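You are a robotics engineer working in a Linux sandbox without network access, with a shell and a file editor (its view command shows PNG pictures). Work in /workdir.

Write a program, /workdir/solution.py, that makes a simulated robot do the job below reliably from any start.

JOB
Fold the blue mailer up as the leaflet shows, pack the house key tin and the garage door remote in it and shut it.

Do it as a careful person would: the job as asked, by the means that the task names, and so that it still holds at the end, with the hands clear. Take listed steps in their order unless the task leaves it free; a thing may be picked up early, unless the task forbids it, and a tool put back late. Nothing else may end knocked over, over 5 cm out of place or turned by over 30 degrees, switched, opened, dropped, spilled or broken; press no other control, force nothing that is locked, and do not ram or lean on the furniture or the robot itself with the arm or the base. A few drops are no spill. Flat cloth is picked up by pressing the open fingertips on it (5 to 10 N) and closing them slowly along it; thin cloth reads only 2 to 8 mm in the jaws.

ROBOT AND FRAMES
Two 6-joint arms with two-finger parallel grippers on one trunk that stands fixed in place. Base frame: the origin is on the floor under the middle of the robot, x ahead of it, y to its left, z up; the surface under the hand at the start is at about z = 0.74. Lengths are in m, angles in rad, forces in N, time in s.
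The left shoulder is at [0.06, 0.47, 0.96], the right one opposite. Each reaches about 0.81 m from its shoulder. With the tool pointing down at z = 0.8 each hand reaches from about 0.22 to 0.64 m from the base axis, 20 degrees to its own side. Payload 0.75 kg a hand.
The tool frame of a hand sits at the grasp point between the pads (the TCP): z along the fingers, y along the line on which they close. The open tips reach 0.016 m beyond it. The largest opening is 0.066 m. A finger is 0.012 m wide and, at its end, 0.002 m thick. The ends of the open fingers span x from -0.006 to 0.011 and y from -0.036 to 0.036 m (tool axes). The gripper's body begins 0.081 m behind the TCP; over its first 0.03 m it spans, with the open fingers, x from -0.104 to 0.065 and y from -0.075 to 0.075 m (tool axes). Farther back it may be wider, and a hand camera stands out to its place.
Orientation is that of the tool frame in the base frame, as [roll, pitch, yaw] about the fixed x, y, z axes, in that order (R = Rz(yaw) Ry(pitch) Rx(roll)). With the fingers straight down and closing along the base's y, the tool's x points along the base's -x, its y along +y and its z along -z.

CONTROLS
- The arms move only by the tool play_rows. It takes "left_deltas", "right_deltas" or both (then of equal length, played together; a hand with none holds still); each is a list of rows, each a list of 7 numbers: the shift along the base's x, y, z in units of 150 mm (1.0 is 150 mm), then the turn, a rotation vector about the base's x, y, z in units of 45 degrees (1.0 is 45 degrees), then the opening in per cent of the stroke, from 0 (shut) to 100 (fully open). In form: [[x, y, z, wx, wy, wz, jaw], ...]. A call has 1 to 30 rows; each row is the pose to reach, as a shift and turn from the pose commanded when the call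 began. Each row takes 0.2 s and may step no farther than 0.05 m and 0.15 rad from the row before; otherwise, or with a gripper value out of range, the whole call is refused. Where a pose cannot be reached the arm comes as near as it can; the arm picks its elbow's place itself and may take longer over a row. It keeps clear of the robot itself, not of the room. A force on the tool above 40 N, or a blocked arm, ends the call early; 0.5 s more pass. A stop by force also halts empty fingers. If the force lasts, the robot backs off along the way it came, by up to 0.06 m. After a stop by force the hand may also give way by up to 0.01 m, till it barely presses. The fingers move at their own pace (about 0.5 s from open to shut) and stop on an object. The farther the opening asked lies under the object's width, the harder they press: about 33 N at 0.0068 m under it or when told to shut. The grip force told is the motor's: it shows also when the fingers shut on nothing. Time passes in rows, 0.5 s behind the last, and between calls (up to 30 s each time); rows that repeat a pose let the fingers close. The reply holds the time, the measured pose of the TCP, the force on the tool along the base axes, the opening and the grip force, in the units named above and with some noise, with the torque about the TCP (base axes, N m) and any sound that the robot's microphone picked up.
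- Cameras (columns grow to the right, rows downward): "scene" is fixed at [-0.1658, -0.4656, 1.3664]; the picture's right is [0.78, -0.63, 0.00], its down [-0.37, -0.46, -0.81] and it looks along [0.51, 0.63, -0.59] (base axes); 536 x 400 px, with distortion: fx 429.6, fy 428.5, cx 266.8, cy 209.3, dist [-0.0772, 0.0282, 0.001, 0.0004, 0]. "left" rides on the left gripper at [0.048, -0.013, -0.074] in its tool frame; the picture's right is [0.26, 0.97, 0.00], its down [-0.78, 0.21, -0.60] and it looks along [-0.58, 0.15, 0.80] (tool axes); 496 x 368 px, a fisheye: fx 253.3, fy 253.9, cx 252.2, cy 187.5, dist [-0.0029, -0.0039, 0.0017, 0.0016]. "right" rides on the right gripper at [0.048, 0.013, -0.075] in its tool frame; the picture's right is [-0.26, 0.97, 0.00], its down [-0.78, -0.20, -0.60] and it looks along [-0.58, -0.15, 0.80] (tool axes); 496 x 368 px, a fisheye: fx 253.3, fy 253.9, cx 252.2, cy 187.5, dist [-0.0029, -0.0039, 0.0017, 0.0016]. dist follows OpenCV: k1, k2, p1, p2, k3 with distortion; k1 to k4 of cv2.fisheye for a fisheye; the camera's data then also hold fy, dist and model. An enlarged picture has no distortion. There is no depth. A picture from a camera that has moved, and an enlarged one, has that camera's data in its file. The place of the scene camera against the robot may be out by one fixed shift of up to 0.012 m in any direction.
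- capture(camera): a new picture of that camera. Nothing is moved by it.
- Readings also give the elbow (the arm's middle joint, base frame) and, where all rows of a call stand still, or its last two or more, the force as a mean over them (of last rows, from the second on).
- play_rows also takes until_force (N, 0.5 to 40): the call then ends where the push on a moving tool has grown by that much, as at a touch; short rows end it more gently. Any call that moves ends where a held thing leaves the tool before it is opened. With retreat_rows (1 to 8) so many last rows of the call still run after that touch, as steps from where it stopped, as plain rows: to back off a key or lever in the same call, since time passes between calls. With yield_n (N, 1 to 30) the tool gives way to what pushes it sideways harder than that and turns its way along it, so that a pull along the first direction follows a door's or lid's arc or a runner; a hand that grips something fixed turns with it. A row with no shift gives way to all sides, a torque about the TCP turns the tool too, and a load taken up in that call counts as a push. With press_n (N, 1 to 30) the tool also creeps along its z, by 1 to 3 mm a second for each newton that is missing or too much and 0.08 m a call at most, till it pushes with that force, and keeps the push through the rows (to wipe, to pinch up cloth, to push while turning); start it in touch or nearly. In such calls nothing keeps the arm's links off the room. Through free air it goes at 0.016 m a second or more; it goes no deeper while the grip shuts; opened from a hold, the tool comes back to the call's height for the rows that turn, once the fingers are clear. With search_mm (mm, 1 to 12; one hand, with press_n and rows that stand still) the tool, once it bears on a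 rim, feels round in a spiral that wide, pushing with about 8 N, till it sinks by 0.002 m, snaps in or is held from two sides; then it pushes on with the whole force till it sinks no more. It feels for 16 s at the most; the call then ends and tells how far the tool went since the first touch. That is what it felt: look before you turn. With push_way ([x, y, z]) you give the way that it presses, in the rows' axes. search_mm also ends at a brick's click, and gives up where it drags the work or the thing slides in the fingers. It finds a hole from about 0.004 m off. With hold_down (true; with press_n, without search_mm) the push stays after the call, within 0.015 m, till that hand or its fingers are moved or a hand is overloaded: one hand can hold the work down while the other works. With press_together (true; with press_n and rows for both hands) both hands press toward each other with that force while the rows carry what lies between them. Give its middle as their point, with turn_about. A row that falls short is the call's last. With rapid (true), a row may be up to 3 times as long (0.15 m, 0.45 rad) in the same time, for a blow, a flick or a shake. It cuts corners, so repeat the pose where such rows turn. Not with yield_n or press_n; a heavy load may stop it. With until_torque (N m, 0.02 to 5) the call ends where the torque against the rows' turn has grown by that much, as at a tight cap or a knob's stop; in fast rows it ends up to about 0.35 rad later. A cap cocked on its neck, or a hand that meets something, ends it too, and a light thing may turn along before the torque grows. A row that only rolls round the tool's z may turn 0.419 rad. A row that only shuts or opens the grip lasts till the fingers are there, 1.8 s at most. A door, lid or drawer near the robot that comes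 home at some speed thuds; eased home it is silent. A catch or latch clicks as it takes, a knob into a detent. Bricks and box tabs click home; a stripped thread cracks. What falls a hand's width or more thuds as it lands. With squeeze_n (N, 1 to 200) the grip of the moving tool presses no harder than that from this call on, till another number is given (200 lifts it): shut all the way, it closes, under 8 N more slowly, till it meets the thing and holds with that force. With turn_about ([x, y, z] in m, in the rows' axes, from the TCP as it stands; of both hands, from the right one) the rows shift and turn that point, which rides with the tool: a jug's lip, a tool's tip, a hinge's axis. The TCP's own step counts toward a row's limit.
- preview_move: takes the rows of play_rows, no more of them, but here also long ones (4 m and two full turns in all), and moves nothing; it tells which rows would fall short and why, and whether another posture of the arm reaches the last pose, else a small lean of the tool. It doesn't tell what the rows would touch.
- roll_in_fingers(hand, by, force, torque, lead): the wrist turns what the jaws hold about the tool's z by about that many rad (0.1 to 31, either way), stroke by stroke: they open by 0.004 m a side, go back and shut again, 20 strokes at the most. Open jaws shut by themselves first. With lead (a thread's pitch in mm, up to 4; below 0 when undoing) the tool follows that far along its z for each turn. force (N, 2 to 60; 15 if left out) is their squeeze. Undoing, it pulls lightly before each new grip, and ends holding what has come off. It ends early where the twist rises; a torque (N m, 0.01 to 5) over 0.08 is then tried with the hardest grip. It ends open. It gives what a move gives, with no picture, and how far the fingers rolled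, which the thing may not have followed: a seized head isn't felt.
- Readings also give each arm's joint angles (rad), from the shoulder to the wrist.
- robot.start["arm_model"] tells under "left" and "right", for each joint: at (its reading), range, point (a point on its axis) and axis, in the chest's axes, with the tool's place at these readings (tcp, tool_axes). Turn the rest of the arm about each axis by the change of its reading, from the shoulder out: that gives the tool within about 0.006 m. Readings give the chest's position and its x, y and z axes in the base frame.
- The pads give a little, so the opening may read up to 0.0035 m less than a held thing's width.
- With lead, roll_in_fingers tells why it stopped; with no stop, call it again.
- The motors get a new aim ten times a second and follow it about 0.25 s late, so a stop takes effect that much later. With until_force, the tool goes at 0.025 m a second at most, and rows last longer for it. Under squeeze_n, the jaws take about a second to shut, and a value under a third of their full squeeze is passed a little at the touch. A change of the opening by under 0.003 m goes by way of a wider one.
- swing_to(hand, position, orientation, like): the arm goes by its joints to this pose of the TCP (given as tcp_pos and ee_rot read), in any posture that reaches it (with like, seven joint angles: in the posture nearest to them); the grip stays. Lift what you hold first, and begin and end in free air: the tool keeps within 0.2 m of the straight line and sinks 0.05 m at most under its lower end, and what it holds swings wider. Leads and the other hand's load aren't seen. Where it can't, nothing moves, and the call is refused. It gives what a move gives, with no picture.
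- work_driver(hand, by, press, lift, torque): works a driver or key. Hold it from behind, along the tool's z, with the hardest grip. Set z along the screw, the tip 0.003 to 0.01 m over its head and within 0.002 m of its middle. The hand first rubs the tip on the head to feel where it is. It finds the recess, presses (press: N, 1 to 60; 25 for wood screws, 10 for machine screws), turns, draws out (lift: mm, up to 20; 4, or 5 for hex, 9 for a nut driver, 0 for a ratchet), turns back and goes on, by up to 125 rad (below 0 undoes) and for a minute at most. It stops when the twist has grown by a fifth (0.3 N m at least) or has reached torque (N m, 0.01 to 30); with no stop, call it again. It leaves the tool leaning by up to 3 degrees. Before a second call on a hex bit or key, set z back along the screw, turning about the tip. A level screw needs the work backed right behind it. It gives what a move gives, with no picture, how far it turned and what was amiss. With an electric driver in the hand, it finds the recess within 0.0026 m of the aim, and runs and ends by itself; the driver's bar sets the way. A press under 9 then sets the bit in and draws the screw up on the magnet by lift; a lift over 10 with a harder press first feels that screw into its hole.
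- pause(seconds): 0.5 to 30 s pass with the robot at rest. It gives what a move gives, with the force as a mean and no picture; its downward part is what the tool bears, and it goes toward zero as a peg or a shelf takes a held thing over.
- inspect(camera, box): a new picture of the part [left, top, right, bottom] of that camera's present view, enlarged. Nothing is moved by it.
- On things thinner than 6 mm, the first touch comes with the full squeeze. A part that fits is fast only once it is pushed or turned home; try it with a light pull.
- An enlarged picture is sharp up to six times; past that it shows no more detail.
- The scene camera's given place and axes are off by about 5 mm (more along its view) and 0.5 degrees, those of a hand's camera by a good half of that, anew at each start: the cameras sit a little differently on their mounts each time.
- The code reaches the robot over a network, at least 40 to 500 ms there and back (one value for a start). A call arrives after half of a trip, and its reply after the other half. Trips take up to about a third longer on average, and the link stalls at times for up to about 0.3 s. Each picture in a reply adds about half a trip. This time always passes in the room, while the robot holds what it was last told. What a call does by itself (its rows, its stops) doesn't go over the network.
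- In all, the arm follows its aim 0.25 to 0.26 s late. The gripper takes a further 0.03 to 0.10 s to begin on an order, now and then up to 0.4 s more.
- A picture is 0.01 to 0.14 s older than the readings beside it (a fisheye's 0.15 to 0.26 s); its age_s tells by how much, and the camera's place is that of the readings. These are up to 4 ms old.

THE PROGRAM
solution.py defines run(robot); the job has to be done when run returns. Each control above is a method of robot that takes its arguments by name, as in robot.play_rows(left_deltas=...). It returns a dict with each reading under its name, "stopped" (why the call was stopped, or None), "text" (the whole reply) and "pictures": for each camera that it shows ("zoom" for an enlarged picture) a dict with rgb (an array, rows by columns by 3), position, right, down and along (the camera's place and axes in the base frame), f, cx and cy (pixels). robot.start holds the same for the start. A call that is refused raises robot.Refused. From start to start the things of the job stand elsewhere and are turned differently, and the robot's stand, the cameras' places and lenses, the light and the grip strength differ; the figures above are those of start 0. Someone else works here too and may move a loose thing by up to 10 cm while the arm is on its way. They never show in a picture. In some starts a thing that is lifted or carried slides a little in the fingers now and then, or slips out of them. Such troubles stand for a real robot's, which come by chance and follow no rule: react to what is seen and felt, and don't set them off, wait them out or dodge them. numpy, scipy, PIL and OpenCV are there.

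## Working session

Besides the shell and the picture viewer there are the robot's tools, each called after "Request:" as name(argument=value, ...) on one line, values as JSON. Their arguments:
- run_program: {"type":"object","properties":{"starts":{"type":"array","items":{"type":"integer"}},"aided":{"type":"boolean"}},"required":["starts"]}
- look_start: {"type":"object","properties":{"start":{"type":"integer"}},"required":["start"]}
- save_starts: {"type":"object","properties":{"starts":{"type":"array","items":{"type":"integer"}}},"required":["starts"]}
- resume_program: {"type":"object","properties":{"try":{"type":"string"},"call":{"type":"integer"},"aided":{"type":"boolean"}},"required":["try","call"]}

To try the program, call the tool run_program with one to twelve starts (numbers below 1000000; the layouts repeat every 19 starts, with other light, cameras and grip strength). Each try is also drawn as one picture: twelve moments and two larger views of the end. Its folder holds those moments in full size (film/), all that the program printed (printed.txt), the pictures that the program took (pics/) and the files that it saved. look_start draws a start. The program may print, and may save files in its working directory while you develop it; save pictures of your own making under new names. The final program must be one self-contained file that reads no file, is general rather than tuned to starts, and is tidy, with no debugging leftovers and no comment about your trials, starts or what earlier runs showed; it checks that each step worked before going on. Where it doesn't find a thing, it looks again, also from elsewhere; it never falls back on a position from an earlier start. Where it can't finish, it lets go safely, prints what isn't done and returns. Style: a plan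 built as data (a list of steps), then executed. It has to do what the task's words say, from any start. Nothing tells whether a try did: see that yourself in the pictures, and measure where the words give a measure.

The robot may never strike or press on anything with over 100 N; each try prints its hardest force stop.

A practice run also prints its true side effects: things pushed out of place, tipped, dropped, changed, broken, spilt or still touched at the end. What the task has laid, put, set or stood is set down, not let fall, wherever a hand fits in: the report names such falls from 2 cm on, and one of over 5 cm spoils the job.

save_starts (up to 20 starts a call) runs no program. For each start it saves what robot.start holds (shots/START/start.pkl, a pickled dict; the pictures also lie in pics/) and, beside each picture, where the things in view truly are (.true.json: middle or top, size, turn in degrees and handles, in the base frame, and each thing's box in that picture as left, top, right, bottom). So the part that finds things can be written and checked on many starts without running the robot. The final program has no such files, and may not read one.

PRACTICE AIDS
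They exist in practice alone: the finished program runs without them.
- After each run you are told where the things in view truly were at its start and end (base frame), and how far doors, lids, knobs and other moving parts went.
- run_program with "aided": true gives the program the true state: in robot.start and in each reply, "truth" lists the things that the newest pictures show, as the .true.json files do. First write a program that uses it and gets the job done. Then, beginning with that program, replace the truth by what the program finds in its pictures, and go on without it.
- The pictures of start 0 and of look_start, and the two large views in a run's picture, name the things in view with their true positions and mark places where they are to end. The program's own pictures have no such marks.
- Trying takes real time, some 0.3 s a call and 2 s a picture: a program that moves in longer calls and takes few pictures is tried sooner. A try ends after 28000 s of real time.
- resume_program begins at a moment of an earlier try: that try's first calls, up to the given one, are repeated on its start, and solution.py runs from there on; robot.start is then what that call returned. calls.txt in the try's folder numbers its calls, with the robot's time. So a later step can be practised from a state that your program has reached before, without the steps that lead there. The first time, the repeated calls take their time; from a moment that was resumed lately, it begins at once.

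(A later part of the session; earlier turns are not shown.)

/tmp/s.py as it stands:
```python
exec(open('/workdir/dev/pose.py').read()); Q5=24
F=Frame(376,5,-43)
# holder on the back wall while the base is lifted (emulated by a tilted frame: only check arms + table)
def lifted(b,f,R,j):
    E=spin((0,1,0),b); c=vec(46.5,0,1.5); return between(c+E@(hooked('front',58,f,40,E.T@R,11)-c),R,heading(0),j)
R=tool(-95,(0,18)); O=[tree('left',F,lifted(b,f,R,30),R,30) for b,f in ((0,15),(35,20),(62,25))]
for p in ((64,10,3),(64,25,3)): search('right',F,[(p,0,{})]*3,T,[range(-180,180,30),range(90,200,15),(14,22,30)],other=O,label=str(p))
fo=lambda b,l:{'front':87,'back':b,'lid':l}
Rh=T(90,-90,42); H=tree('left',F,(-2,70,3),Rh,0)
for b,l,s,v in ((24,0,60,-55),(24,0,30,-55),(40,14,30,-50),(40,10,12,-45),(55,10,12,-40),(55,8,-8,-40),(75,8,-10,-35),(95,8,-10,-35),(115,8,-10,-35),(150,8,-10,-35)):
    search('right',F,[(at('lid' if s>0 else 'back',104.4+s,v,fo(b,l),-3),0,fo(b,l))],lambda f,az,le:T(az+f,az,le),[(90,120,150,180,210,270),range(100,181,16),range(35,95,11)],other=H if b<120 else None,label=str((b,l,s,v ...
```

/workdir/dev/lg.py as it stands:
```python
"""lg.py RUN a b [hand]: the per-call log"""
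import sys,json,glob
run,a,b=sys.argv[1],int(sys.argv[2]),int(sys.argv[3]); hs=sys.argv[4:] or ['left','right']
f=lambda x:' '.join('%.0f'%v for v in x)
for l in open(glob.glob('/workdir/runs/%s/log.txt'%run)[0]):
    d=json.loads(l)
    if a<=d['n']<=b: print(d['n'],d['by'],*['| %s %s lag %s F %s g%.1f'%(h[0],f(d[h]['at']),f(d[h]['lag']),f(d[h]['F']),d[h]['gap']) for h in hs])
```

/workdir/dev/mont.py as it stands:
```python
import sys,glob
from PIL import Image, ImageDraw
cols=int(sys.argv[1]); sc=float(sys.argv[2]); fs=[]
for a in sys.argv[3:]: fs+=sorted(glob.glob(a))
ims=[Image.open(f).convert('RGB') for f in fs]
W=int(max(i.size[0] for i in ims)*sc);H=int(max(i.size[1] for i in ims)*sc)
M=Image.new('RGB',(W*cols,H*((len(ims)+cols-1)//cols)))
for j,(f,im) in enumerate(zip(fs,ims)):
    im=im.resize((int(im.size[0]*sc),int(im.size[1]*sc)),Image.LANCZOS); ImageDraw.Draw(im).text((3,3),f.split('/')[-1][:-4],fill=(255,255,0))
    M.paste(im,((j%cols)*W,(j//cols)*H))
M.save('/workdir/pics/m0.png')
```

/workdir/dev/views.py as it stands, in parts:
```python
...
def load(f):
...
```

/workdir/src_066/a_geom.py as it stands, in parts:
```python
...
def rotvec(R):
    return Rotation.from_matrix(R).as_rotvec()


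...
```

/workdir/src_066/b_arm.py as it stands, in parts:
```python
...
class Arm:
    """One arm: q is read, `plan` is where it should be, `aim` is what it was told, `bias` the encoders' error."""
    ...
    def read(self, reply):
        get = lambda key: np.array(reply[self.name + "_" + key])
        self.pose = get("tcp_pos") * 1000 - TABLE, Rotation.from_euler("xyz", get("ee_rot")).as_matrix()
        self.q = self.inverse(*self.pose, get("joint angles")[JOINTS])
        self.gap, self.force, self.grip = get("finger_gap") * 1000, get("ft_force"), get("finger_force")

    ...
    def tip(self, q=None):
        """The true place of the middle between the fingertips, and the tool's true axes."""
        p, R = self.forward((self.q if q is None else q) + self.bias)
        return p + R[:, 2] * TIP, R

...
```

```bash
cd /workdir; echo 1; python3 dev/lg.py 068_start1 140 147;  python3 dev/lg.py 068_start1 182 189; echo 16; python3 dev/lg.py 068_start16 181 188; python3 dev/lg.py 068_start16 223 230;  echo 2; python3 dev/lg.py 068_start2 194 201; echo 11;  grep -n 'fold_ear' runs/068_start11/dev.txt
```

```text
1
140 fold_ear | l 88 135 61 lag -3 0 -2 F -5 2 1 g0.0 | r -47 -45 35 lag 1 2 1 F 2 6 5 g2.0
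141 fold_ear | l 84 108 30 lag -0 -0 -0 F -4 2 2 g0.0 | r -47 -46 35 lag 0 2 1 F 2 4 4 g2.0
142 fold_ear | l 79 91 13 lag -1 1 -1 F -6 2 3 g0.0 | r -47 -46 35 lag 0 2 1 F 1 5 4 g2.0
143 fold_ear | l 41 70 26 lag 1 4 2 F -3 4 2 g24.8 | r -47 -46 34 lag 1 2 1 F 1 2 5 g2.0
144 fold_ear | l 47 68 23 lag 5 8 -2 F -3 6 3 g2.8 | r -47 -47 34 lag 1 1 1 F 1 3 9 g2.0
145 fold_ear | l 33 123 47 lag 1 1 1 F 4 -1 -3 g21.1 | r -48 -47 34 lag -0 1 1 F 1 3 6 g2.0
146 fold_ear | l -64 148 169 lag 4 -1 4 F 4 -3 -0 g65.8 | r -48 -47 34 lag -0 1 1 F 1 2 6 g2.0
147 fold_ear | l -65 148 169 lag -0 0 -0 F 3 -2 0 g65.8 | r -48 -47 34 lag -0 1 1 F 1 4 5 g2.0
182 fold_ear | l -48 48 36 lag 1 -0 2 F -2 2 1 g1.5 | r 88 -137 61 lag -3 -1 -2 F -7 -1 1 g0.0
183 fold_ear | l -48 48 36 lag 1 -1 2 F -2 2 1 g1.5 | r 83 -107 30 lag -2 3 -0 F -5 -2 3 g0.0
184 fold_ear | l -47 48 36 lag 1 -1 2 F -1 1 1 g1.5 | r 79 -93 14 lag -0 -2 -0 F -4 -2 2 g0.0
185 fold_ear | l -45 49 36 lag 4 0 2 F -1 6 1 g1.8 | r 47 -76 24 lag 7 -10 -0 F -3 -8 2 g23.9
186 fold_ear | l -46 50 34 lag 2 2 1 F -2 7 3 g2.0 | r 52 -74 19 lag 10 -14 -6 F -2 -10 2 g0.0
187 fold_ear | l -48 49 34 lag 0 1 0 F 0 1 1 g2.0 | r 33 -126 44 lag 0 -4 -2 F 4 2 -4 g20.5
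188 fold_ear | l -48 49 34 lag 0 0 0 F -0 1 1 g2.0 | r -57 -151 168 lag 4 3 3 F 4 3 -0 g66.2
189 fold_ear | l -48 49 34 lag 1 0 0 F -1 1 0 g2.0 | r -57 -151 168 lag -0 -0 -0 F 4 4 -1 g66.2
16
181 fold_ear | l 90 137 58 lag -2 2 -5 F -6 1 2 g0.1 | r -47 -48 34 lag 1 2 2 F 1 2 4 g1.8
182 fold_ear | l 84 108 30 lag -0 -1 0 F -6 2 2 g0.1 | r -47 -48 34 lag 1 2 2 F 1 3 3 g1.8
183 fold_ear | l 78 90 14 lag -1 -1 -0 F -6 2 2 g0.1 | r -47 -48 34 lag 1 2 2 F 1 2 4 g1.8
184 fold_ear | l 44 74 28 lag 5 8 4 F -2 6 2 g24.7 | r -45 -49 34 lag 2 1 1 F 0 -1 4 g2.1
185 fold_ear | l 50 72 24 lag 8 12 -1 F -1 9 2 g0.1 | r -46 -50 34 lag 2 -0 1 F -1 -5 6 g2.0
186 fold_ear | l 32 123 48 lag -1 1 1 F 5 -1 -3 g20.4 | r -47 -50 34 lag -0 0 1 F -0 -1 4 g1.7
187 fold_ear | l -67 146 170 lag 4 -2 5 F 5 -2 -0 g65.9 | r -47 -50 34 lag -0 0 1 F -0 -1 4 g1.7
188 fold_ear | l -67 146 170 lag -0 0 0 F 4 -2 -1 g65.9 | r -47 -50 34 lag -0 0 1 F -0 -1 4 g1.7
223 fold_ear | l -46 46 36 lag 0 -1 2 F -1 2 1 g1.7 | r 89 -138 60 lag -2 -1 -2 F -5 -2 1 g0.1
224 fold_ear | l -46 46 36 lag 0 -1 2 F -1 2 1 g1.7 | r 83 -109 30 lag -1 2 -0 F -5 -2 2 g0.1
225 fold_ear | l -46 46 36 lag 0 -1 2 F -1 1 1 g1.7 | r 79 -93 13 lag -0 -1 -1 F -6 -2 2 g0.1
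226 fold_ear | l -45 46 36 lag 1 -0 2 F 0 2 1 g1.7 | r 43 -70 26 lag 3 -4 2 F -5 -4 1 g24.0
227 fold_ear | l -46 47 35 lag -0 0 0 F -2 5 1 g1.8 | r 49 -69 23 lag 7 -9 -2 F -1 -7 2 g3.6
228 fold_ear | l -48 46 35 lag -1 -1 1 F -0 1 0 g1.7 | r 33 -125 45 lag 0 -2 -2 F 3 0 -3 g19.4
229 fold_ear | l -47 46 35 lag -1 -1 0 F -1 1 1 g1.7 | r -55 -153 170 lag 5 1 5 F 4 3 1 g65.6
230 fold_ear | l -47 46 35 lag -1 -1 0 F -1 0 1 g1.7 | r -55 -153 170 lag -0 -0 0 F 4 3 1 g65.6
2
194 fold_ear | l -47 47 34 lag -1 1 0 F 0 1 1 g1.9 | r 89 -145 62 lag -1 -3 -1 F -5 -1 2 g0.0
195 fold_ear | l -47 47 34 lag -1 1 -0 F -0 0 1 g1.9 | r 80 -114 29 lag -3 2 -1 F -4 -2 2 g0.0
196 fold_ear | l -47 47 34 lag -1 1 -0 F -1 0 2 g1.9 | r 78 -98 14 lag -0 -0 -0 F -4 -2 2 g0.0
197 fold_ear | l -45 48 33 lag 0 2 -1 F -2 3 0 g2.1 | r 45 -74 22 lag 4 -9 -2 F -2 -7 1 g22.6
198 fold_ear | l -45 49 33 lag 0 3 -1 F -2 5 7 g2.5 | r 52 -73 22 lag 10 -13 -3 F -1 -10 2 g0.2
199 fold_ear | l -47 48 33 lag -2 2 -1 F -1 2 4 g1.7 | r 35 -124 46 lag 1 -2 -1 F 4 1 -3 g18.9
200 fold_ear | l -47 48 33 lag -1 2 -1 F -1 3 3 g1.7 | r -55 -153 169 lag 4 1 4 F 3 4 0 g65.5
201 fold_ear | l -47 48 33 lag -1 2 -1 F -0 2 4 g1.7 | r -55 -154 170 lag -0 -1 0 F 3 3 -0 g65.5
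11
22:== 5 fold_ear #145 t319
24:#163 v16 fold_ear m0.01 378 12 -12 back=75 LBE=100(76)
25:#163 v17 fold_ear m0.01 378 12 -12 back=75 LBE=61(76)
27:== 6 fold_ear #165 t355
28:#174 v18 fold_ear m0.01 377 13 -11 front=92 LBE=100(76)
29:#174 v19 fold_ear m0.01 377 13 -11 front=92 LFE=65(74) LBE=100(76)
30:== 7 fold_ear #175 t375
34:#205 v23 fold_ear m0.01 374 23 4 back=90 LBE=99(76)
35:#205 v24 fold_ear m0.01 374 22 4 back=90 LBE=99(76) RBE=51(99)
37:== 8 fold_ear #207 t425
38:#216 v25 fold_ear m0.00 375 23 6 front=93 LBE=98(76)
39:#216 v26 fold_ear m0.00 375 23 6 front=91 LBE=98(76) RFE=60(76)
```

```bash
cd /workdir; for s in 11 14 7 9 5; do for st in 5 7; do a=$(grep "== $st " runs/068_start$s/dev.txt | head -1| sed 's/.*#\([0-9]*\).*/\1/'); b=$(grep "== $((st+1)) " runs/068_start$s/dev.txt | head -1 | sed 's/.*#\([0-9]*\).*/\1/'); echo "start $s step $st $(grep "end$st" runs/068_start$s/dev.txt)"; python3 dev/lg.py 068_start$s $((b-9)) $((b-8)); done; done; grep -n "def fold_ear" -A32 runs/067_start1/solution.py 2>/dev/null | head -40; ls runs | grep 067
```

```text
start 11 step 5 #164 TRUE end5 back=77 front=90 LBE=76
156 fold_ear | l 82 88 18 lag 2 -1 4 F 1 -0 1 g0.0 | r -47 -48 34 lag -0 3 1 F 1 2 5 g2.0
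157 fold_ear | l 43 75 25 lag 3 9 1 F -2 8 0 g23.9 | r -45 -49 34 lag 2 2 1 F 1 -1 8 g2.1
start 11 step 7 #206 TRUE end7 back=89 LFE=74 RBE=99
198 fold_ear | l -47 47 36 lag -0 -1 2 F 1 0 4 g2.1 | r 82 -90 14 lag 1 -1 0 F -5 -4 2 g0.1
199 fold_ear | l -46 48 35 lag 0 -0 1 F -0 1 4 g2.1 | r 43 -69 28 lag 2 -3 4 F -2 -5 2 g22.0
start 14 step 5 #165 TRUE end5 back=72 front=90 LBE=72 lid=-56
157 fold_ear | l 79 91 12 lag -1 0 -2 F -4 2 2 g0.0 | r -46 -43 34 lag -0 4 1 F 2 4 5 g2.1
158 fold_ear | l 44 75 27 lag 4 9 3 F -3 7 2 g23.6 | r -44 -44 34 lag 1 3 1 F -0 -1 8 g2.1
start 14 step 7 #207 TRUE end7 back=85 LFE=73 RBE=99
199 fold_ear | l -47 47 36 lag -1 0 2 F 0 1 1 g1.7 | r 79 -98 14 lag 1 -1 -0 F -5 -3 2 g0.0
200 fold_ear | l -46 48 35 lag -0 1 1 F -3 3 0 g2.0 | r 43 -73 21 lag 1 -7 -3 F -3 -5 2 g19.9
start 7 step 5 #189 TRUE end5 front=90 LBE=98 lid=-58
181 fold_ear | l 79 86 14 lag -1 -2 -0 F -5 1 2 g0.0 | r -47 -46 32 lag -0 2 1 F 2 2 4 g1.9
182 fold_ear | l 42 69 25 lag 3 3 1 F -3 4 2 g24.4 | r -47 -46 31 lag -0 2 1 F 1 0 6 g1.9
start 7 step 7 #231 TRUE end7 LFE=74 RBE=98
223 fold_ear | l -47 47 34 lag -0 -0 2 F -1 1 2 g1.9 | r 82 -88 13 lag 1 -0 -1 F -4 -3 0 g0.0
224 fold_ear | l -46 48 34 lag 1 0 1 F -2 4 1 g2.0 | r 44 -72 25 lag 5 -6 1 F -3 -5 1 g24.1
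start 9 step 5 #164 TRUE end5 front=90 LBE=98
156 fold_ear | l 79 87 13 lag -1 -2 -1 F -3 1 2 g0.0 | r -46 -44 36 lag 1 2 1 F -1 2 9 g1.6
157 fold_ear | l 40 69 22 lag 1 3 -2 F -3 4 2 g24.7 | r -46 -44 36 lag 1 1 1 F -0 0 9 g1.6
start 9 step 7 #206 TRUE end7 LFE=75 RBE=55
198 fold_ear | l -47 46 34 lag 2 1 0 F -0 1 2 g1.9 | r 80 -90 13 lag -0 -0 -1 F -5 -2 2 g0.3
199 fold_ear | l -45 47 34 lag 4 2 0 F 1 5 8 g2.1 | r 47 -75 26 lag 8 -9 2 F -4 -8 1 g24.1
start 5 step 5 #166 TRUE end5 front=90 LBE=99
158 fold_ear | l 80 89 13 lag 0 -1 -1 F -5 2 3 g0.0 | r -47 -47 35 lag 1 2 1 F 1 4 4 g1.8
159 fold_ear | l 45 68 27 lag 5 3 3 F -4 4 1 g24.0 | r -46 -48 35 lag 1 1 1 F -1 2 4 g1.8
start 5 step 7 #208 TRUE end7 LFE=75 lid=-57 RBE=53
200 fold_ear | l -48 49 34 lag -1 0 1 F -0 -1 2 g1.5 | r 78 -96 12 lag -0 -0 -2 F -4 -2 2 g0.3
201 fold_ear | l -47 49 34 lag -0 1 1 F -1 3 4 g1.6 | r 43 -75 24 lag 3 -9 -0 F -3 -7 2 g23.8
978:    def fold_ear(self, hand, wall):
979-        """One finger sweeps the ear in. At the back the other goes behind the wall, and the two clamp the ear flat."""
980-        s, back, name = SIDE[hand], wall == "back", "%s %s ear" % (hand, wall)
981-        w, least = (1, 80) if back else (-1, 55)
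982-        if self.state[name] > least:
983-            return
984-        self.hold(OTHER[hand], SIDE_PLACE[hand])
985-
986-        def sweep(angle, off=4, behind=14):
987-            az = -90 + np.interp(angle, (0, 100, 150), (-15, 0, 0) if back else (15, 0, -7))
988-            near = back * np.interp(angle, (40, 120), (0, 1))
989-            p = on_panel(name, 59 * w, (113 - 11 * near) * s, {**self.state, name: angle}, -off)
990-            R = tool((az + 180) * s, (az * s, 50 + 10 * near))
991-            jaw = back * np.interp(angle, (20, 80), (0, 46.5 + behind - p[0]))
992-            return between(vec(p[0], p[1], 14 + 11 * near), R, heading(0), jaw), R, jaw
993-
994-        first = self.state[name]
995-        p, R, _ = sweep(first, 22)
996-        self.swing({hand: [(p - R[:, 2] * 60 + UP * 10, R, 0)]})
997-        self.move(hand, backed((p, R), 25), free=True)
998-        self.move(hand, (p,), step=10)
999-        self.state[wall] = min(self.state[wall], 92)
1000-        self.move(hand, *map(sweep, np.linspace(first + 10, 135 if back else 152, 8)), step=8)
1001-        if back:
1002-            self.move(hand, sweep(150, 3, 8), (vec(43, 61 * s, 25), None, 0), step=4, wait=3)
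1003-            require(3.5 < self.arms[hand].gap < 10, "the %s is not clamped on its wall" % name)
1004-            self.pause(12)
1005-        way = [sweep(angle, 4, 8) for angle in (140, 120, 100, 85, 70)]
1006-        self.move(hand, *way, (way[-1][0] + vec(0, 35 * s, 25),), step=10, free=True)
1007-        self.look_round(target=(0, 50 * s, 25), folds={
1008-            name: (least + 15, 15), wall: (self.state[wall], 6), **({hand + " wing": (10, 15)} if back else {})})
1009-        require(self.state[name] > least, "the %s has not stayed in" % name)
1010-
067_start1
067_start11
067_start14
067_start16
067_start2
067_start4
067_start7
067_start9
```

```bash
cd /workdir; cat dev/views.py; cat > dev/hd.py <<'E'
"""hd.py RUN a b hand : turn of a hand since call a (mailer axes ~ world)"""
import sys,json,glob,pickle
exec(open('/workdir/src/a_geom.py').read()+open('/workdir/src/b_arm.py').read())
run,a,b,h=sys.argv[1],int(sys.argv[2]),int(sys.argv[3]),sys.argv[4]
start=pickle.load(open('/workdir/runs/%s/s00.pkl'%run,'rb'))[1]; arm=Arm(h,start); R0=None
for l in open('/workdir/runs/%s/log.txt'%run):
    d=json.loads(l)
    if a<=d['n']<=b:
        p,R=arm.tip(np.radians(d[h]['q']))
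        if R0 is None: p0,R0=p,R
        print(d['n'],d['by'],(p-p0).round(1),np.degrees(rotvec(R@R0.T)).round(1))
E
python3 dev/hd.py 068_start1 182 188 left; python3 dev/hd.py 068_start16 181 187 right;  python3 dev/hd.py 068_start11 154 160 right
```

```text
import pickle,glob,sys,numpy as np,cv2
exec(''.join(open('/workdir/src/%s.py'%n).read() for n in ('a_geom','b_arm','c_look')))
np.set_printoptions(precision=1,suppress=True,linewidth=200)
def load(f):
    d=pickle.load(open(f,'rb')); st=pickle.load(open(sorted(glob.glob(f.rsplit('/',1)[0]+'/s[0-9]*.pkl'))[0],'rb'))[1]
    arms={h:Arm(h,st) for h in HANDS}
    for h,a in arms.items(): a.bias,a.mount=d['cal'][h]
    V=[]
    for h,q,lens in d['views']:
        arms[h].q=q; V.append(View(arms[h],lens))
    return d,V
182 fold_ear [0. 0. 0.] [0. 0. 0.]
183 fold_ear [-0.2  0.2 -0.3] [-0.  0.  0.]
184 fold_ear [-0.2  0.2 -0.3] [-0.  0.  0.]
185 fold_ear [ 2.5  1.2 -0.4] [-0.   0.4  1.1]
186 fold_ear [ 1.5  2.7 -2.1] [0.1 0.9 1.5]
187 fold_ear [-0.4  1.7 -2.1] [0.1 0.5 0.3]
188 fold_ear [-0.5  1.  -1.7] [0.1 0.4 0.2]
181 fold_ear [0. 0. 0.] [0. 0. 0.]
182 fold_ear [0. 0. 0.] [0. 0. 0.]
183 fold_ear [-0.  0.  0.] [-0.  -0.   0.1]
184 fold_ear [ 1.5 -1.3 -0.8] [ 0.1  0.1 -0.9]
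185 fold_ear [ 0.2 -2.5 -0.7] [-0.2  0.5 -1.1]
186 fold_ear [-1.4 -1.6 -0.7] [-0.2  0.2 -0. ]
187 fold_ear [-1.3 -1.1 -0.5] [-0.1  0.2 -0.1]
154 fold_ear [0. 0. 0.] [0. 0. 0.]
155 fold_ear [0. 0. 0.] [0. 0. 0.]
156 fold_ear [0. 0. 0.] [0. 0. 0.]
157 fold_ear [ 1.4 -1.3  0. ] [ 0.1  0.2 -1.1]
158 fold_ear [ 1.  -1.8  0.4] [ 0.   0.3 -1.4]
159 fold_ear [ 1.  -1.4  0. ] [ 0.   0.2 -1. ]
160 fold_ear [ 0.4 -1.5 -0.1] [-0.1  0.2 -0.8]
```

```bash
cd /workdir; for s in 2 7 11 14; do echo "--- $s"; sed -n '/== 13/,$p' runs/068_start$s/dev.txt | cut -c1-170; done
```

```text
--- 2
== 13 fold_wings #349 t714
#353 v44 settle m0.15 387 12 -14
#357 v45 raise_lid m0.05 389 13 -13 back=67 lid=-61
#366 v46 raise_lid m0.01 385 17 -16 lid=14
#398 v47 fold_wings m0.02 390 17(13) -15 back=69 lid=10 RW=98(104)
#399 TRUE end13 back=68 LW=172 lid=10 RW=104
== 14 tuck #400 t818
#402 TRUE tuck lid=61
#404 v48 tuck m0.02 385 18 -14
#410 TRUE tuck flap=93 lid=80
#412 TRUE tuck flap=96 lid=86
#414 TRUE tuck flap=72 front=84
#419 v49 tuck m0.02 395 15 1 flap=102(72)
#419 v50 tuck m0.02 395 15 1 flap=81(72)
#427 TRUE tuck LW=167
#429 TRUE tuck flap=54 LW=103
#431 TRUE tuck flap=36 lid=98
#436 TRUE tuck flap=42 lid=61
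#440 v51 tuck m0.08 386 15 -3 lid=61 flap=90(42)
!! Trouble('the lid does not stay shut') [('tuck', 1270), ('require', 715)]
#441 TRUE fail14 
--- 7
== 13 fold_wings #380 t710
#384 v52 settle m0.03 380 -1 -9
#388 v53 raise_lid m0.04 380 -1 -9 back=87 lid=-60
#397 v54 raise_lid m0.01 381 2 -11 lid=-4
#429 v55 fold_wings m0.02 385 -1 -11 back=89 lid=-8 RW=97(104)
#430 TRUE end13 LW=172 lid=-10 RW=104
== 14 tuck #431 t805
#433 TRUE tuck lid=43
#435 v56 tuck m0.01 381 -4 -10
#441 TRUE tuck flap=76 lid=62
#443 TRUE tuck flap=89 lid=69
#445 TRUE tuck flap=49
#450 v57 tuck m0.05 393 -5 5 flap=102(49)
#450 v58 tuck m0.08 393 -5 5 lid=59(69) flap=75(49)
#458 TRUE tuck LW=168
#460 TRUE tuck LW=103
#462 TRUE tuck lid=80
#464 TRUE tuck RW=108
#467 TRUE tuck flap=38 lid=45 RW=103
#471 v59 tuck m0.04 388 -4 4 lid=45 flap=90(38)
!! Trouble('the lid does not stay shut') [('tuck', 1270), ('require', 715)]
#472 TRUE fail14 
--- 11
== 13 fold_wings #351 t672
#355 v46 settle m0.01 376 7 -9
#359 v47 raise_lid m0.03 375 7 -10 back=85 lid=-59
#368 v48 raise_lid m0.01 375 10 -12 lid=-4
#400 v49 fold_wings m0.01 381 7 -10 back=88 RW=97(104) lid=-7
#401 TRUE end13 back=89 LW=172 lid=-10 RW=104
== 14 tuck #402 t769
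#404 TRUE tuck lid=45
#406 v50 tuck m0.01 376 6(3) -9
#412 TRUE tuck back=91 flap=113
#414 TRUE tuck lid=66
#416 TRUE tuck flap=106
#421 v51 tuck m0.02 372 7 -6
#421 v52 tuck m0.02 372 7 -6 flap=120(105)
#431 TRUE tuck LW=103
#433 TRUE tuck flap=97 lid=82
#442 v53 tuck m0.01 369 9 -6 lid=89(81)
#443 TRUE end14 
--- 14
== 13 fold_wings #351 t748
#355 v46 settle m0.03 371 7 -9
#359 v47 raise_lid m0.04 371 7 -9 back=83 lid=-58
#368 v48 raise_lid m0.02 375 5 -8 lid=-0
#400 v49 fold_wings m0.02 381 3 -7 back=84 RW=101 lid=-3
#401 TRUE end13 LW=172 lid=-6 RW=104
== 14 tuck #402 t854
#404 TRUE tuck back=88 lid=44
#406 v50 tuck m0.02 381(384) 2(-2) -6
#412 TRUE tuck back=90 flap=116
#414 TRUE tuck flap=109 lid=65
#416 TRUE tuck flap=106
#421 v51 tuck m0.05 381(385) 1 -1
#421 v52 tuck m0.04 383 1 -1 flap=122(106)
#429 TRUE tuck LW=169
#431 TRUE tuck LW=103
#433 TRUE tuck flap=98 lid=80
#438 TRUE tuck flap=95 lid=84 RW=115
#442 v53 tuck m0.08 378(382) 0 -2 lid=94(84) RW=101(115)
#443 TRUE end14 
```

```bash
cd /workdir; python3 dev/lg.py 068_start7 431 452; echo; python3 dev/lg.py 068_start11 402 441; ls runs/068_start7/z*; python3 dev/mont.py 3 0.8 runs/068_start7/z433* runs/068_start7/z439* runs/068_start7/z441* runs/068_start7/z443* runs/068_start7/z445* runs/068_start11/z412* runs/068_start11/z414* runs/068_start11/z416* runs/068_start11/z443*
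```

```text
431 f | l 53 52 119 lag 1 1 -2 F 1 -1 -3 g5.3 | r 16 -140 236 lag 0 0 1 F 1 0 -3 g66.2
432 tuck | l -0 50 101 lag -0 2 1 F 2 -0 2 g5.5 | r 17 -140 237 lag 1 1 3 F 1 1 -2 g66.2
434 tuck | l -1 49 100 lag -1 1 1 F 2 0 2 g5.6 | r 17 -140 238 lag 1 1 4 F 1 2 -1 g66.2
436 tuck | l 4 53 99 lag -2 2 -0 F 1 -1 2 g5.6 | r -37 -2 184 lag -1 -2 -5 F -3 -6 -2 g0.2
438 tuck | l 4 53 99 lag -2 2 -1 F 0 -1 3 g5.6 | r -36 0 161 lag -1 0 2 F 0 1 1 g0.2
440 tuck | l 6 57 94 lag 0 6 -6 F 3 1 1 g7.5 | r -38 1 87 lag -7 1 3 F -5 -6 6 g0.2
442 tuck | l -8 53 77 lag 4 5 1 F 3 2 1 g5.6 | r -40 -2 59 lag -4 -2 -1 F -3 -1 3 g0.2
444 tuck | l -11 50 77 lag 1 2 1 F 3 1 2 g5.6 | r -68 -2 127 lag -1 -2 -4 F -0 -1 -3 g0.2
446 tuck | l -12 50 77 lag 1 2 1 F 2 1 4 g5.6 | r -50 -113 206 lag 2 3 6 F 3 4 -0 g65.7
448 tuck | l -12 50 77 lag 1 2 1 F 2 -0 4 g5.6 | r -50 -114 206 lag -0 -1 -0 F 2 5 -1 g65.7
451 tuck | l -11 54 77 lag 1 2 1 F 2 -1 4 g5.6 | r -8 -10 122 lag -3 -2 -4 F -5 -4 -1 g0.0

402 f | l 52 48 117 lag -0 0 -3 F -1 -0 -2 g4.9 | r 10 -144 235 lag 1 0 2 F 1 2 -2 g65.9
403 tuck | l 0 48 100 lag -1 -0 0 F 2 -0 1 g4.7 | r 10 -144 237 lag 1 0 3 F 1 -0 -1 g65.9
405 tuck | l -0 48 99 lag -2 0 -0 F 1 0 2 g4.7 | r 10 -144 237 lag 1 1 4 F 1 1 -1 g65.9
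407 tuck | l 6 50 98 lag -2 -0 -1 F 0 -0 2 g4.8 | r -34 -2 184 lag 1 -2 -5 F -2 -5 -2 g0.0
409 tuck | l 5 50 98 lag -2 0 -2 F 1 -1 2 g4.8 | r -35 0 160 lag -1 0 1 F 0 0 2 g0.0
411 tuck | l 6 52 93 lag -2 2 -7 F 2 -1 1 g4.8 | r -37 1 85 lag -7 1 1 F -4 -2 3 g0.0
413 tuck | l -7 53 79 lag 4 5 2 F 4 1 4 g4.6 | r -41 -3 59 lag -7 -2 -3 F -4 -1 3 g0.0
415 tuck | l -10 51 79 lag 1 3 2 F 2 0 4 g4.6 | r -67 -0 127 lag -2 -0 -4 F 1 2 -2 g0.0
417 tuck | l -11 50 79 lag 1 2 2 F 2 0 5 g4.6 | r -50 -114 208 lag 3 1 8 F 2 4 1 g65.9
419 tuck | l -11 50 79 lag 1 2 2 F 2 0 4 g4.6 | r -50 -115 208 lag -0 -1 -0 F 1 3 -1 g65.9
422 tuck | l -5 50 78 lag 1 2 2 F 3 -1 6 g4.6 | r -2 -12 124 lag -2 -4 -5 F -3 -6 -0 g0.0
424 tuck | l -5 50 78 lag 0 2 2 F 3 -1 5 g4.6 | r -8 -6 109 lag 1 2 -2 F 2 2 -0 g0.0
426 tuck | l -5 50 78 lag 0 2 2 F 5 -1 6 g4.5 | r -18 -11 89 lag -0 -3 -3 F 3 0 5 g0.0
428 tuck | l -4 50 82 lag -0 0 2 F 5 -4 3 g14.2 | r -18 -10 90 lag -0 -2 -2 F 2 2 6 g0.0
430 tuck | l -3 121 105 lag -3 2 -0 F 3 -1 -4 g15.4 | r -19 -10 90 lag -2 -2 -3 F 2 2 2 g0.0
432 tuck | l -3 121 105 lag -0 0 0 F 2 -1 -4 g15.4 | r -25 -10 70 lag 0 -2 6 F 1 -3 13 g0.0
434 tuck | l -3 122 106 lag -0 0 1 F 2 -1 -3 g15.4 | r -25 -10 70 lag 0 -2 7 F 1 -1 8 g0.0
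436 tuck | l -3 122 110 lag 0 1 5 F 1 -0 -2 g15.4 | r -25 -9 70 lag -0 0 0 F 1 -2 9 g0.0
437 tuck | l -3 122 110 lag 0 1 5 F -0 -0 -2 g15.4 | r -27 -9 133 lag -2 0 -7 F -0 -0 -2 g0.0
439 tuck | l -2 122 110 lag 0 1 6 F 1 -1 -1 g15.4 | r -34 -113 176 lag 5 0 6 F 4 4 -0 g65.8
441 tuck | l -2 122 111 lag 0 1 6 F -0 -1 -1 g15.4 | r -34 -114 176 lag -0 -0 0 F 2 4 1 g65.8
runs/068_start7/z169_end4.png
runs/068_start7/z189_end5.png
runs/068_start7/z231_end7.png
runs/068_start7/z251_seat.png
runs/068_start7/z253_seat.png
runs/068_start7/z255_seat.png
runs/068_start7/z257_seat.png
runs/068_start7/z266_end9.png
runs/068_start7/z296_seat.png
runs/068_start7/z298_seat.png
runs/068_start7/z300_seat.png
runs/068_start7/z302_seat.png
runs/068_start7/z311_end10.png
runs/068_start7/z430_end13.png
runs/068_start7/z433_tuck.png
runs/068_start7/z437_tuck.png
runs/068_start7/z439_tuck.png
runs/068_start7/z441_tuck.png
runs/068_start7/z443_tuck.png
runs/068_start7/z445_tuck.png
runs/068_start7/z447_tuck.png
runs/068_start7/z452_tuck.png
runs/068_start7/z454_tuck.png
runs/068_start7/z456_tuck.png
runs/068_start7/z458_tuck.png
runs/068_start7/z460_tuck.png
runs/068_start7/z462_tuck.png
runs/068_start7/z464_tuck.png
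runs/068_start7/z467_tuck.png
runs/068_start7/z469_tuck.png
runs/068_start7/z472_fail14.png
```

View /workdir/pics/m0.png

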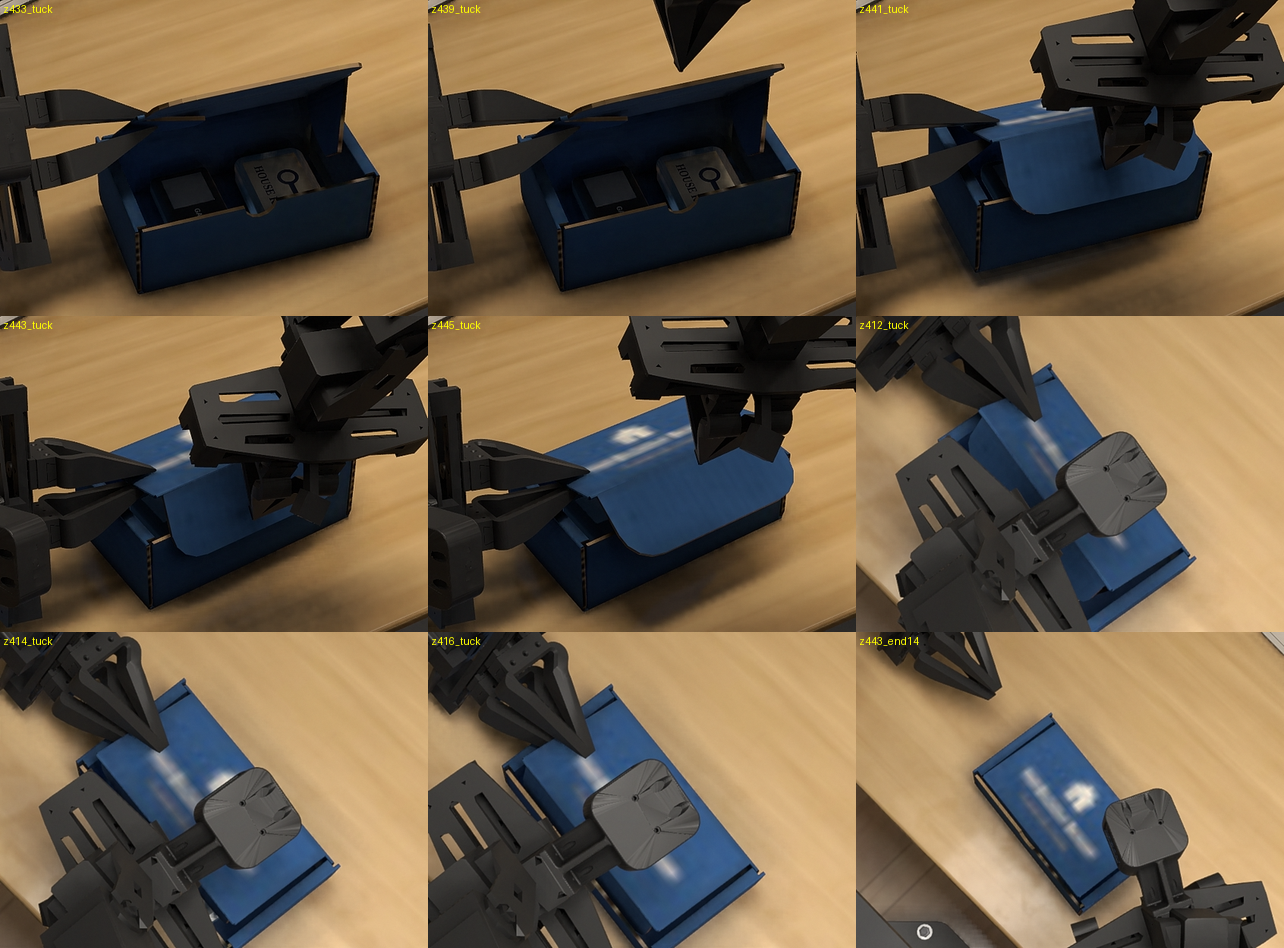

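```bash
cd /workdir; cat > dev/things.py <<'E'
"""things.py RUN : true places of the things in the mailer's frame at each saved view"""
import sys,glob,pickle,numpy as np
for r in sorted(glob.glob('/workdir/runs/'+sys.argv[1])):
    last=None; out=[]
    for f in sorted(glob.glob(r+'/v*.pkl')):
        T=pickle.load(open(f,'rb'))['things']; m=T.get('blue mailer')
        if not m: continue
        a=np.radians(m['yaw']+90); R=np.array([[np.cos(a),-np.sin(a)],[np.sin(a),np.cos(a)]]); s=[]
        for n in ('house key tin','garage door remote'):
            if n in T:
                p=(np.array(T[n]['centre'][:2])-m['centre'][:2])@R*1000
                if abs(p).max()<90 and T[n]['centre'][2]<0.8: s.append('%s(%.0f,%.0f,z%.0f,y%.0f,t%.0f)'%(n[0],*p,T[n]['centre'][2]*1000-740,(T[n]['yaw']-m['yaw']-90+90)%180-90,T[n]['tilt']))
        if s and s!=last: out.append(f.split('/')[-1][2:4]+f.split('_')[-1][:4]+':'+' '.join(s)); last=s
    print(r.split('/')[-1],*out)
E
python3 dev/things.py '068_start*'; ls runs/068_start11 | grep -v '^[vzs][0-9]'; tail -c 1500 runs/068_start11/printed.txt
```

```text
068_start1 34pack:h(5,-32,z11,y0,t0) 41pack:h(4,-37,z11,y0,t0) g(9,27,z11,y0,t0) 45lid.:h(3,-38,z12,y0,t1) g(8,25,z13,y0,t1) 46wing:h(1,-37,z13,y-2,t2) g(5,24,z14,y1,t2) 47tuck:h(2,-37,z15,y-2,t3) g(6,25,z15,y1,t3) 48tuck:h(1,-38,z11,y-1,t0) g(5,25,z11,y1,t0) 50tuck:h(4,-32,z11,y0,t0) g(5,26,z11,y0,t0)
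068_start11 37pack:h(4,-32,z11,y1,t0) 44pack:h(4,-32,z11,y0,t0) g(9,28,z11,y0,t0) 48lid.:h(2,-34,z11,y0,t1) g(7,27,z12,y0,t1) 49wing:h(-2,-33,z14,y0,t3) g(4,26,z15,y1,t3) 50tuck:h(-2,-33,z15,y-1,t4) g(4,27,z15,y0,t4) 51tuck:h(-4,-34,z12,y-1,t1) g(4,27,z12,y0,t1) 53tuck:h(-3,-34,z11,y0,t0) g(4,26,z11,y0,t0)
068_start14 37pack:h(4,-30,z11,y1,t0) 44pack:h(3,-35,z11,y0,t0) g(8,26,z11,y-1,t0) 48lid.:h(1,-36,z11,y0,t0) g(7,25,z11,y-1,t0) 49wing:h(0,-35,z15,y-2,t5) g(6,27,z15,y-2,t5) 50tuck:h(-1,-34,z18,y-2,t6) g(5,28,z17,y-2,t6) 51tuck:h(-1,-36,z12,y-1,t1) g(5,27,z12,y-2,t1) 53tuck:h(-1,-26,z11,y-1,t0) g(6,27,z11,y-3,t0)
068_start16
068_start2 35pack:h(4,-31,z11,y-1,t0) 42pack:h(3,-30,z11,y-1,t0) g(7,32,z11,y2,t0) 46lid.:h(2,-33,z12,y-1,t1) g(8,30,z12,y2,t1) 47wing:h(2,-32,z13,y-1,t3) g(7,31,z14,y3,t3) 48tuck:h(3,-33,z13,y-1,t3) g(7,30,z13,y3,t3) 49tuck:h(0,-34,z11,y-2,t0) g(9,31,z11,y2,t0) 51tuck:h(0,-26,z11,y0,t0) g(9,31,z11,y1,t0)
068_start5
068_start7 43pack:h(4,-32,z11,y0,t0) 50pack:h(3,-36,z11,y0,t0) g(9,29,z11,y-1,t0) 54lid.:h(2,-38,z11,y1,t0) g(8,28,z12,y0,t0) 55wing:h(-2,-37,z13,y-2,t3) g(7,28,z14,y0,t3) 56tuck:h(-2,-37,z13,y-2,t2) g(6,28,z13,y0,t2) 57tuck:h(-3,-40,z11,y-2,t0) g(5,27,z11,y0,t0) 59tuck:h(-2,-38,z11,y-1,t0) g(6,26,z11,y0,t0)
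068_start9 38pack:h(3,-31,z11,y-3,t0) 45pack:h(2,-36,z11,y-4,t0) g(9,25,z11,y-1,t0) 49lid.:h(3,-38,z11,y-3,t1) g(10,22,z12,y0,t1) 50wing:h(2,-38,z13,y-1,t2) g(9,22,z14,y0,t2) 51tuck:h(0,-39,z16,y-1,t4) g(8,23,z15,y0,t4) 52tuck:h(-1,-38,z11,y-2,t0) g(6,23,z11,y0,t0) 54tuck:h(4,-35,z11,y1,t0) g(8,23,z11,y0,t0)
calls.txt
dev.txt
film
film.png
log.txt
pics
printed.txt
solution.py
t 844.0
```

```bash
cd /workdir; python3 dev/lg.py 068_start11 157 159; python3 dev/lg.py 068_start14 158 160;  python3 dev/lg.py 068_start5 209 214; sed -n '/== 3/,/== 5/p' runs/068_start5/dev.txt; cat > dev/raw.py <<'E'
"""raw.py RUN n n : saved views, plain"""
exec(open('/workdir/dev/views.py').read())
ims=[]
for a in sys.argv[1:]:
    if 'start' in a: run=a; continue
    d,V=load(glob.glob('/workdir/runs/%s/v%03d_*.pkl'%(run,int(a)))[0])
    ims+=[v.lens['rgb'][...,::-1].copy() for v in V]
c=min(3,len(ims)) if len(ims)!=4 else 2
ims+=[ims[0]*0]*(-len(ims)%c)
cv2.imwrite('/workdir/pics/m0.png',np.vstack([np.hstack(ims[i:i+c]) for i in range(0,len(ims),c)]))
E
python3 dev/raw.py 068_start1 13 15 20 22 068_start5 25 068_start11 16 18 068_start16 20 22
```

```text
157 fold_ear | l 43 75 25 lag 3 9 1 F -2 8 0 g23.9 | r -45 -49 34 lag 2 2 1 F 1 -1 8 g2.1
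158 fold_ear | l 42 61 25 lag -0 1 -0 F -3 3 3 g0.0 | r -45 -49 34 lag 1 1 1 F 0 0 6 g2.1
159 fold_ear | l 29 123 46 lag -4 1 -1 F 3 -1 -3 g19.9 | r -45 -49 34 lag 1 1 1 F 0 0 7 g2.2
158 fold_ear | l 44 75 27 lag 4 9 3 F -3 7 2 g23.6 | r -44 -44 34 lag 1 3 1 F -0 -1 8 g2.1
159 fold_ear | l 42 63 23 lag -0 3 -2 F -4 3 2 g0.2 | r -45 -45 33 lag 1 2 1 F 1 0 5 g2.2
160 fold_ear | l 31 123 48 lag -2 1 1 F 4 -1 -4 g19.1 | r -44 -45 33 lag 1 2 1 F 0 -0 4 g2.2
209 f | l -47 46 33 lag -1 1 0 F -2 2 4 g1.6 | r -58 -157 170 lag -0 -1 0 F 3 2 0 g65.6
210 fold_ear | l -47 46 34 lag -0 1 1 F -1 2 1 g1.6 | r -83 -161 62 lag -2 -3 -1 F 0 1 2 g0.0
211 fold_ear | l -47 46 34 lag -0 1 1 F -2 2 1 g1.6 | r -74 -130 32 lag 0 2 1 F -2 -1 2 g0.0
212 fold_ear | l -45 46 34 lag 1 2 0 F -1 3 2 g1.6 | r -70 -115 14 lag -1 -1 0 F -4 -4 4 g0.0
213 fold_ear | l -45 46 33 lag 1 1 0 F -1 3 3 g1.6 | r -26 -57 10 lag 0 -2 -4 F -3 -4 2 g0.0
214 fold_ear | l -46 46 34 lag 1 1 0 F 0 1 5 g1.6 | r -20 -138 37 lag -2 -1 -2 F 3 2 -3 g0.0
== 3 fold_front #56 t140
#60 v6 drag m0.01 309 110 14
#72 v7 drag m0.00 382 9 4
#86 v8 front_gaps m0.01 384 12 4 LFE=-26 RFE=-26 z=14 roll=-0 pitch=3
#109 v9 fold_front m0.01 389 15 4 LFE=-34 RFE=2(-35)
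#109 v10 fold_front m0.01 389 15 4 front=83 LFE=-1(-35) RFE=1(-35)
== 4 fold_back #110 t254
#114 v11 hold m0.01 389 15 4
#118 v12 hold m0.03 389 15 4
#128 v13 hold m0.01 348 -10 38
#145 v14 fold_back m0.03 354 -8 37 back=85 lid=-54 RBE=-30(-16)
#146 TRUE end4 back=85 front=95 LFE=-35 lid=-54 RBE=-16 RFE=-35
== 5 fold_ear #147 t347
```

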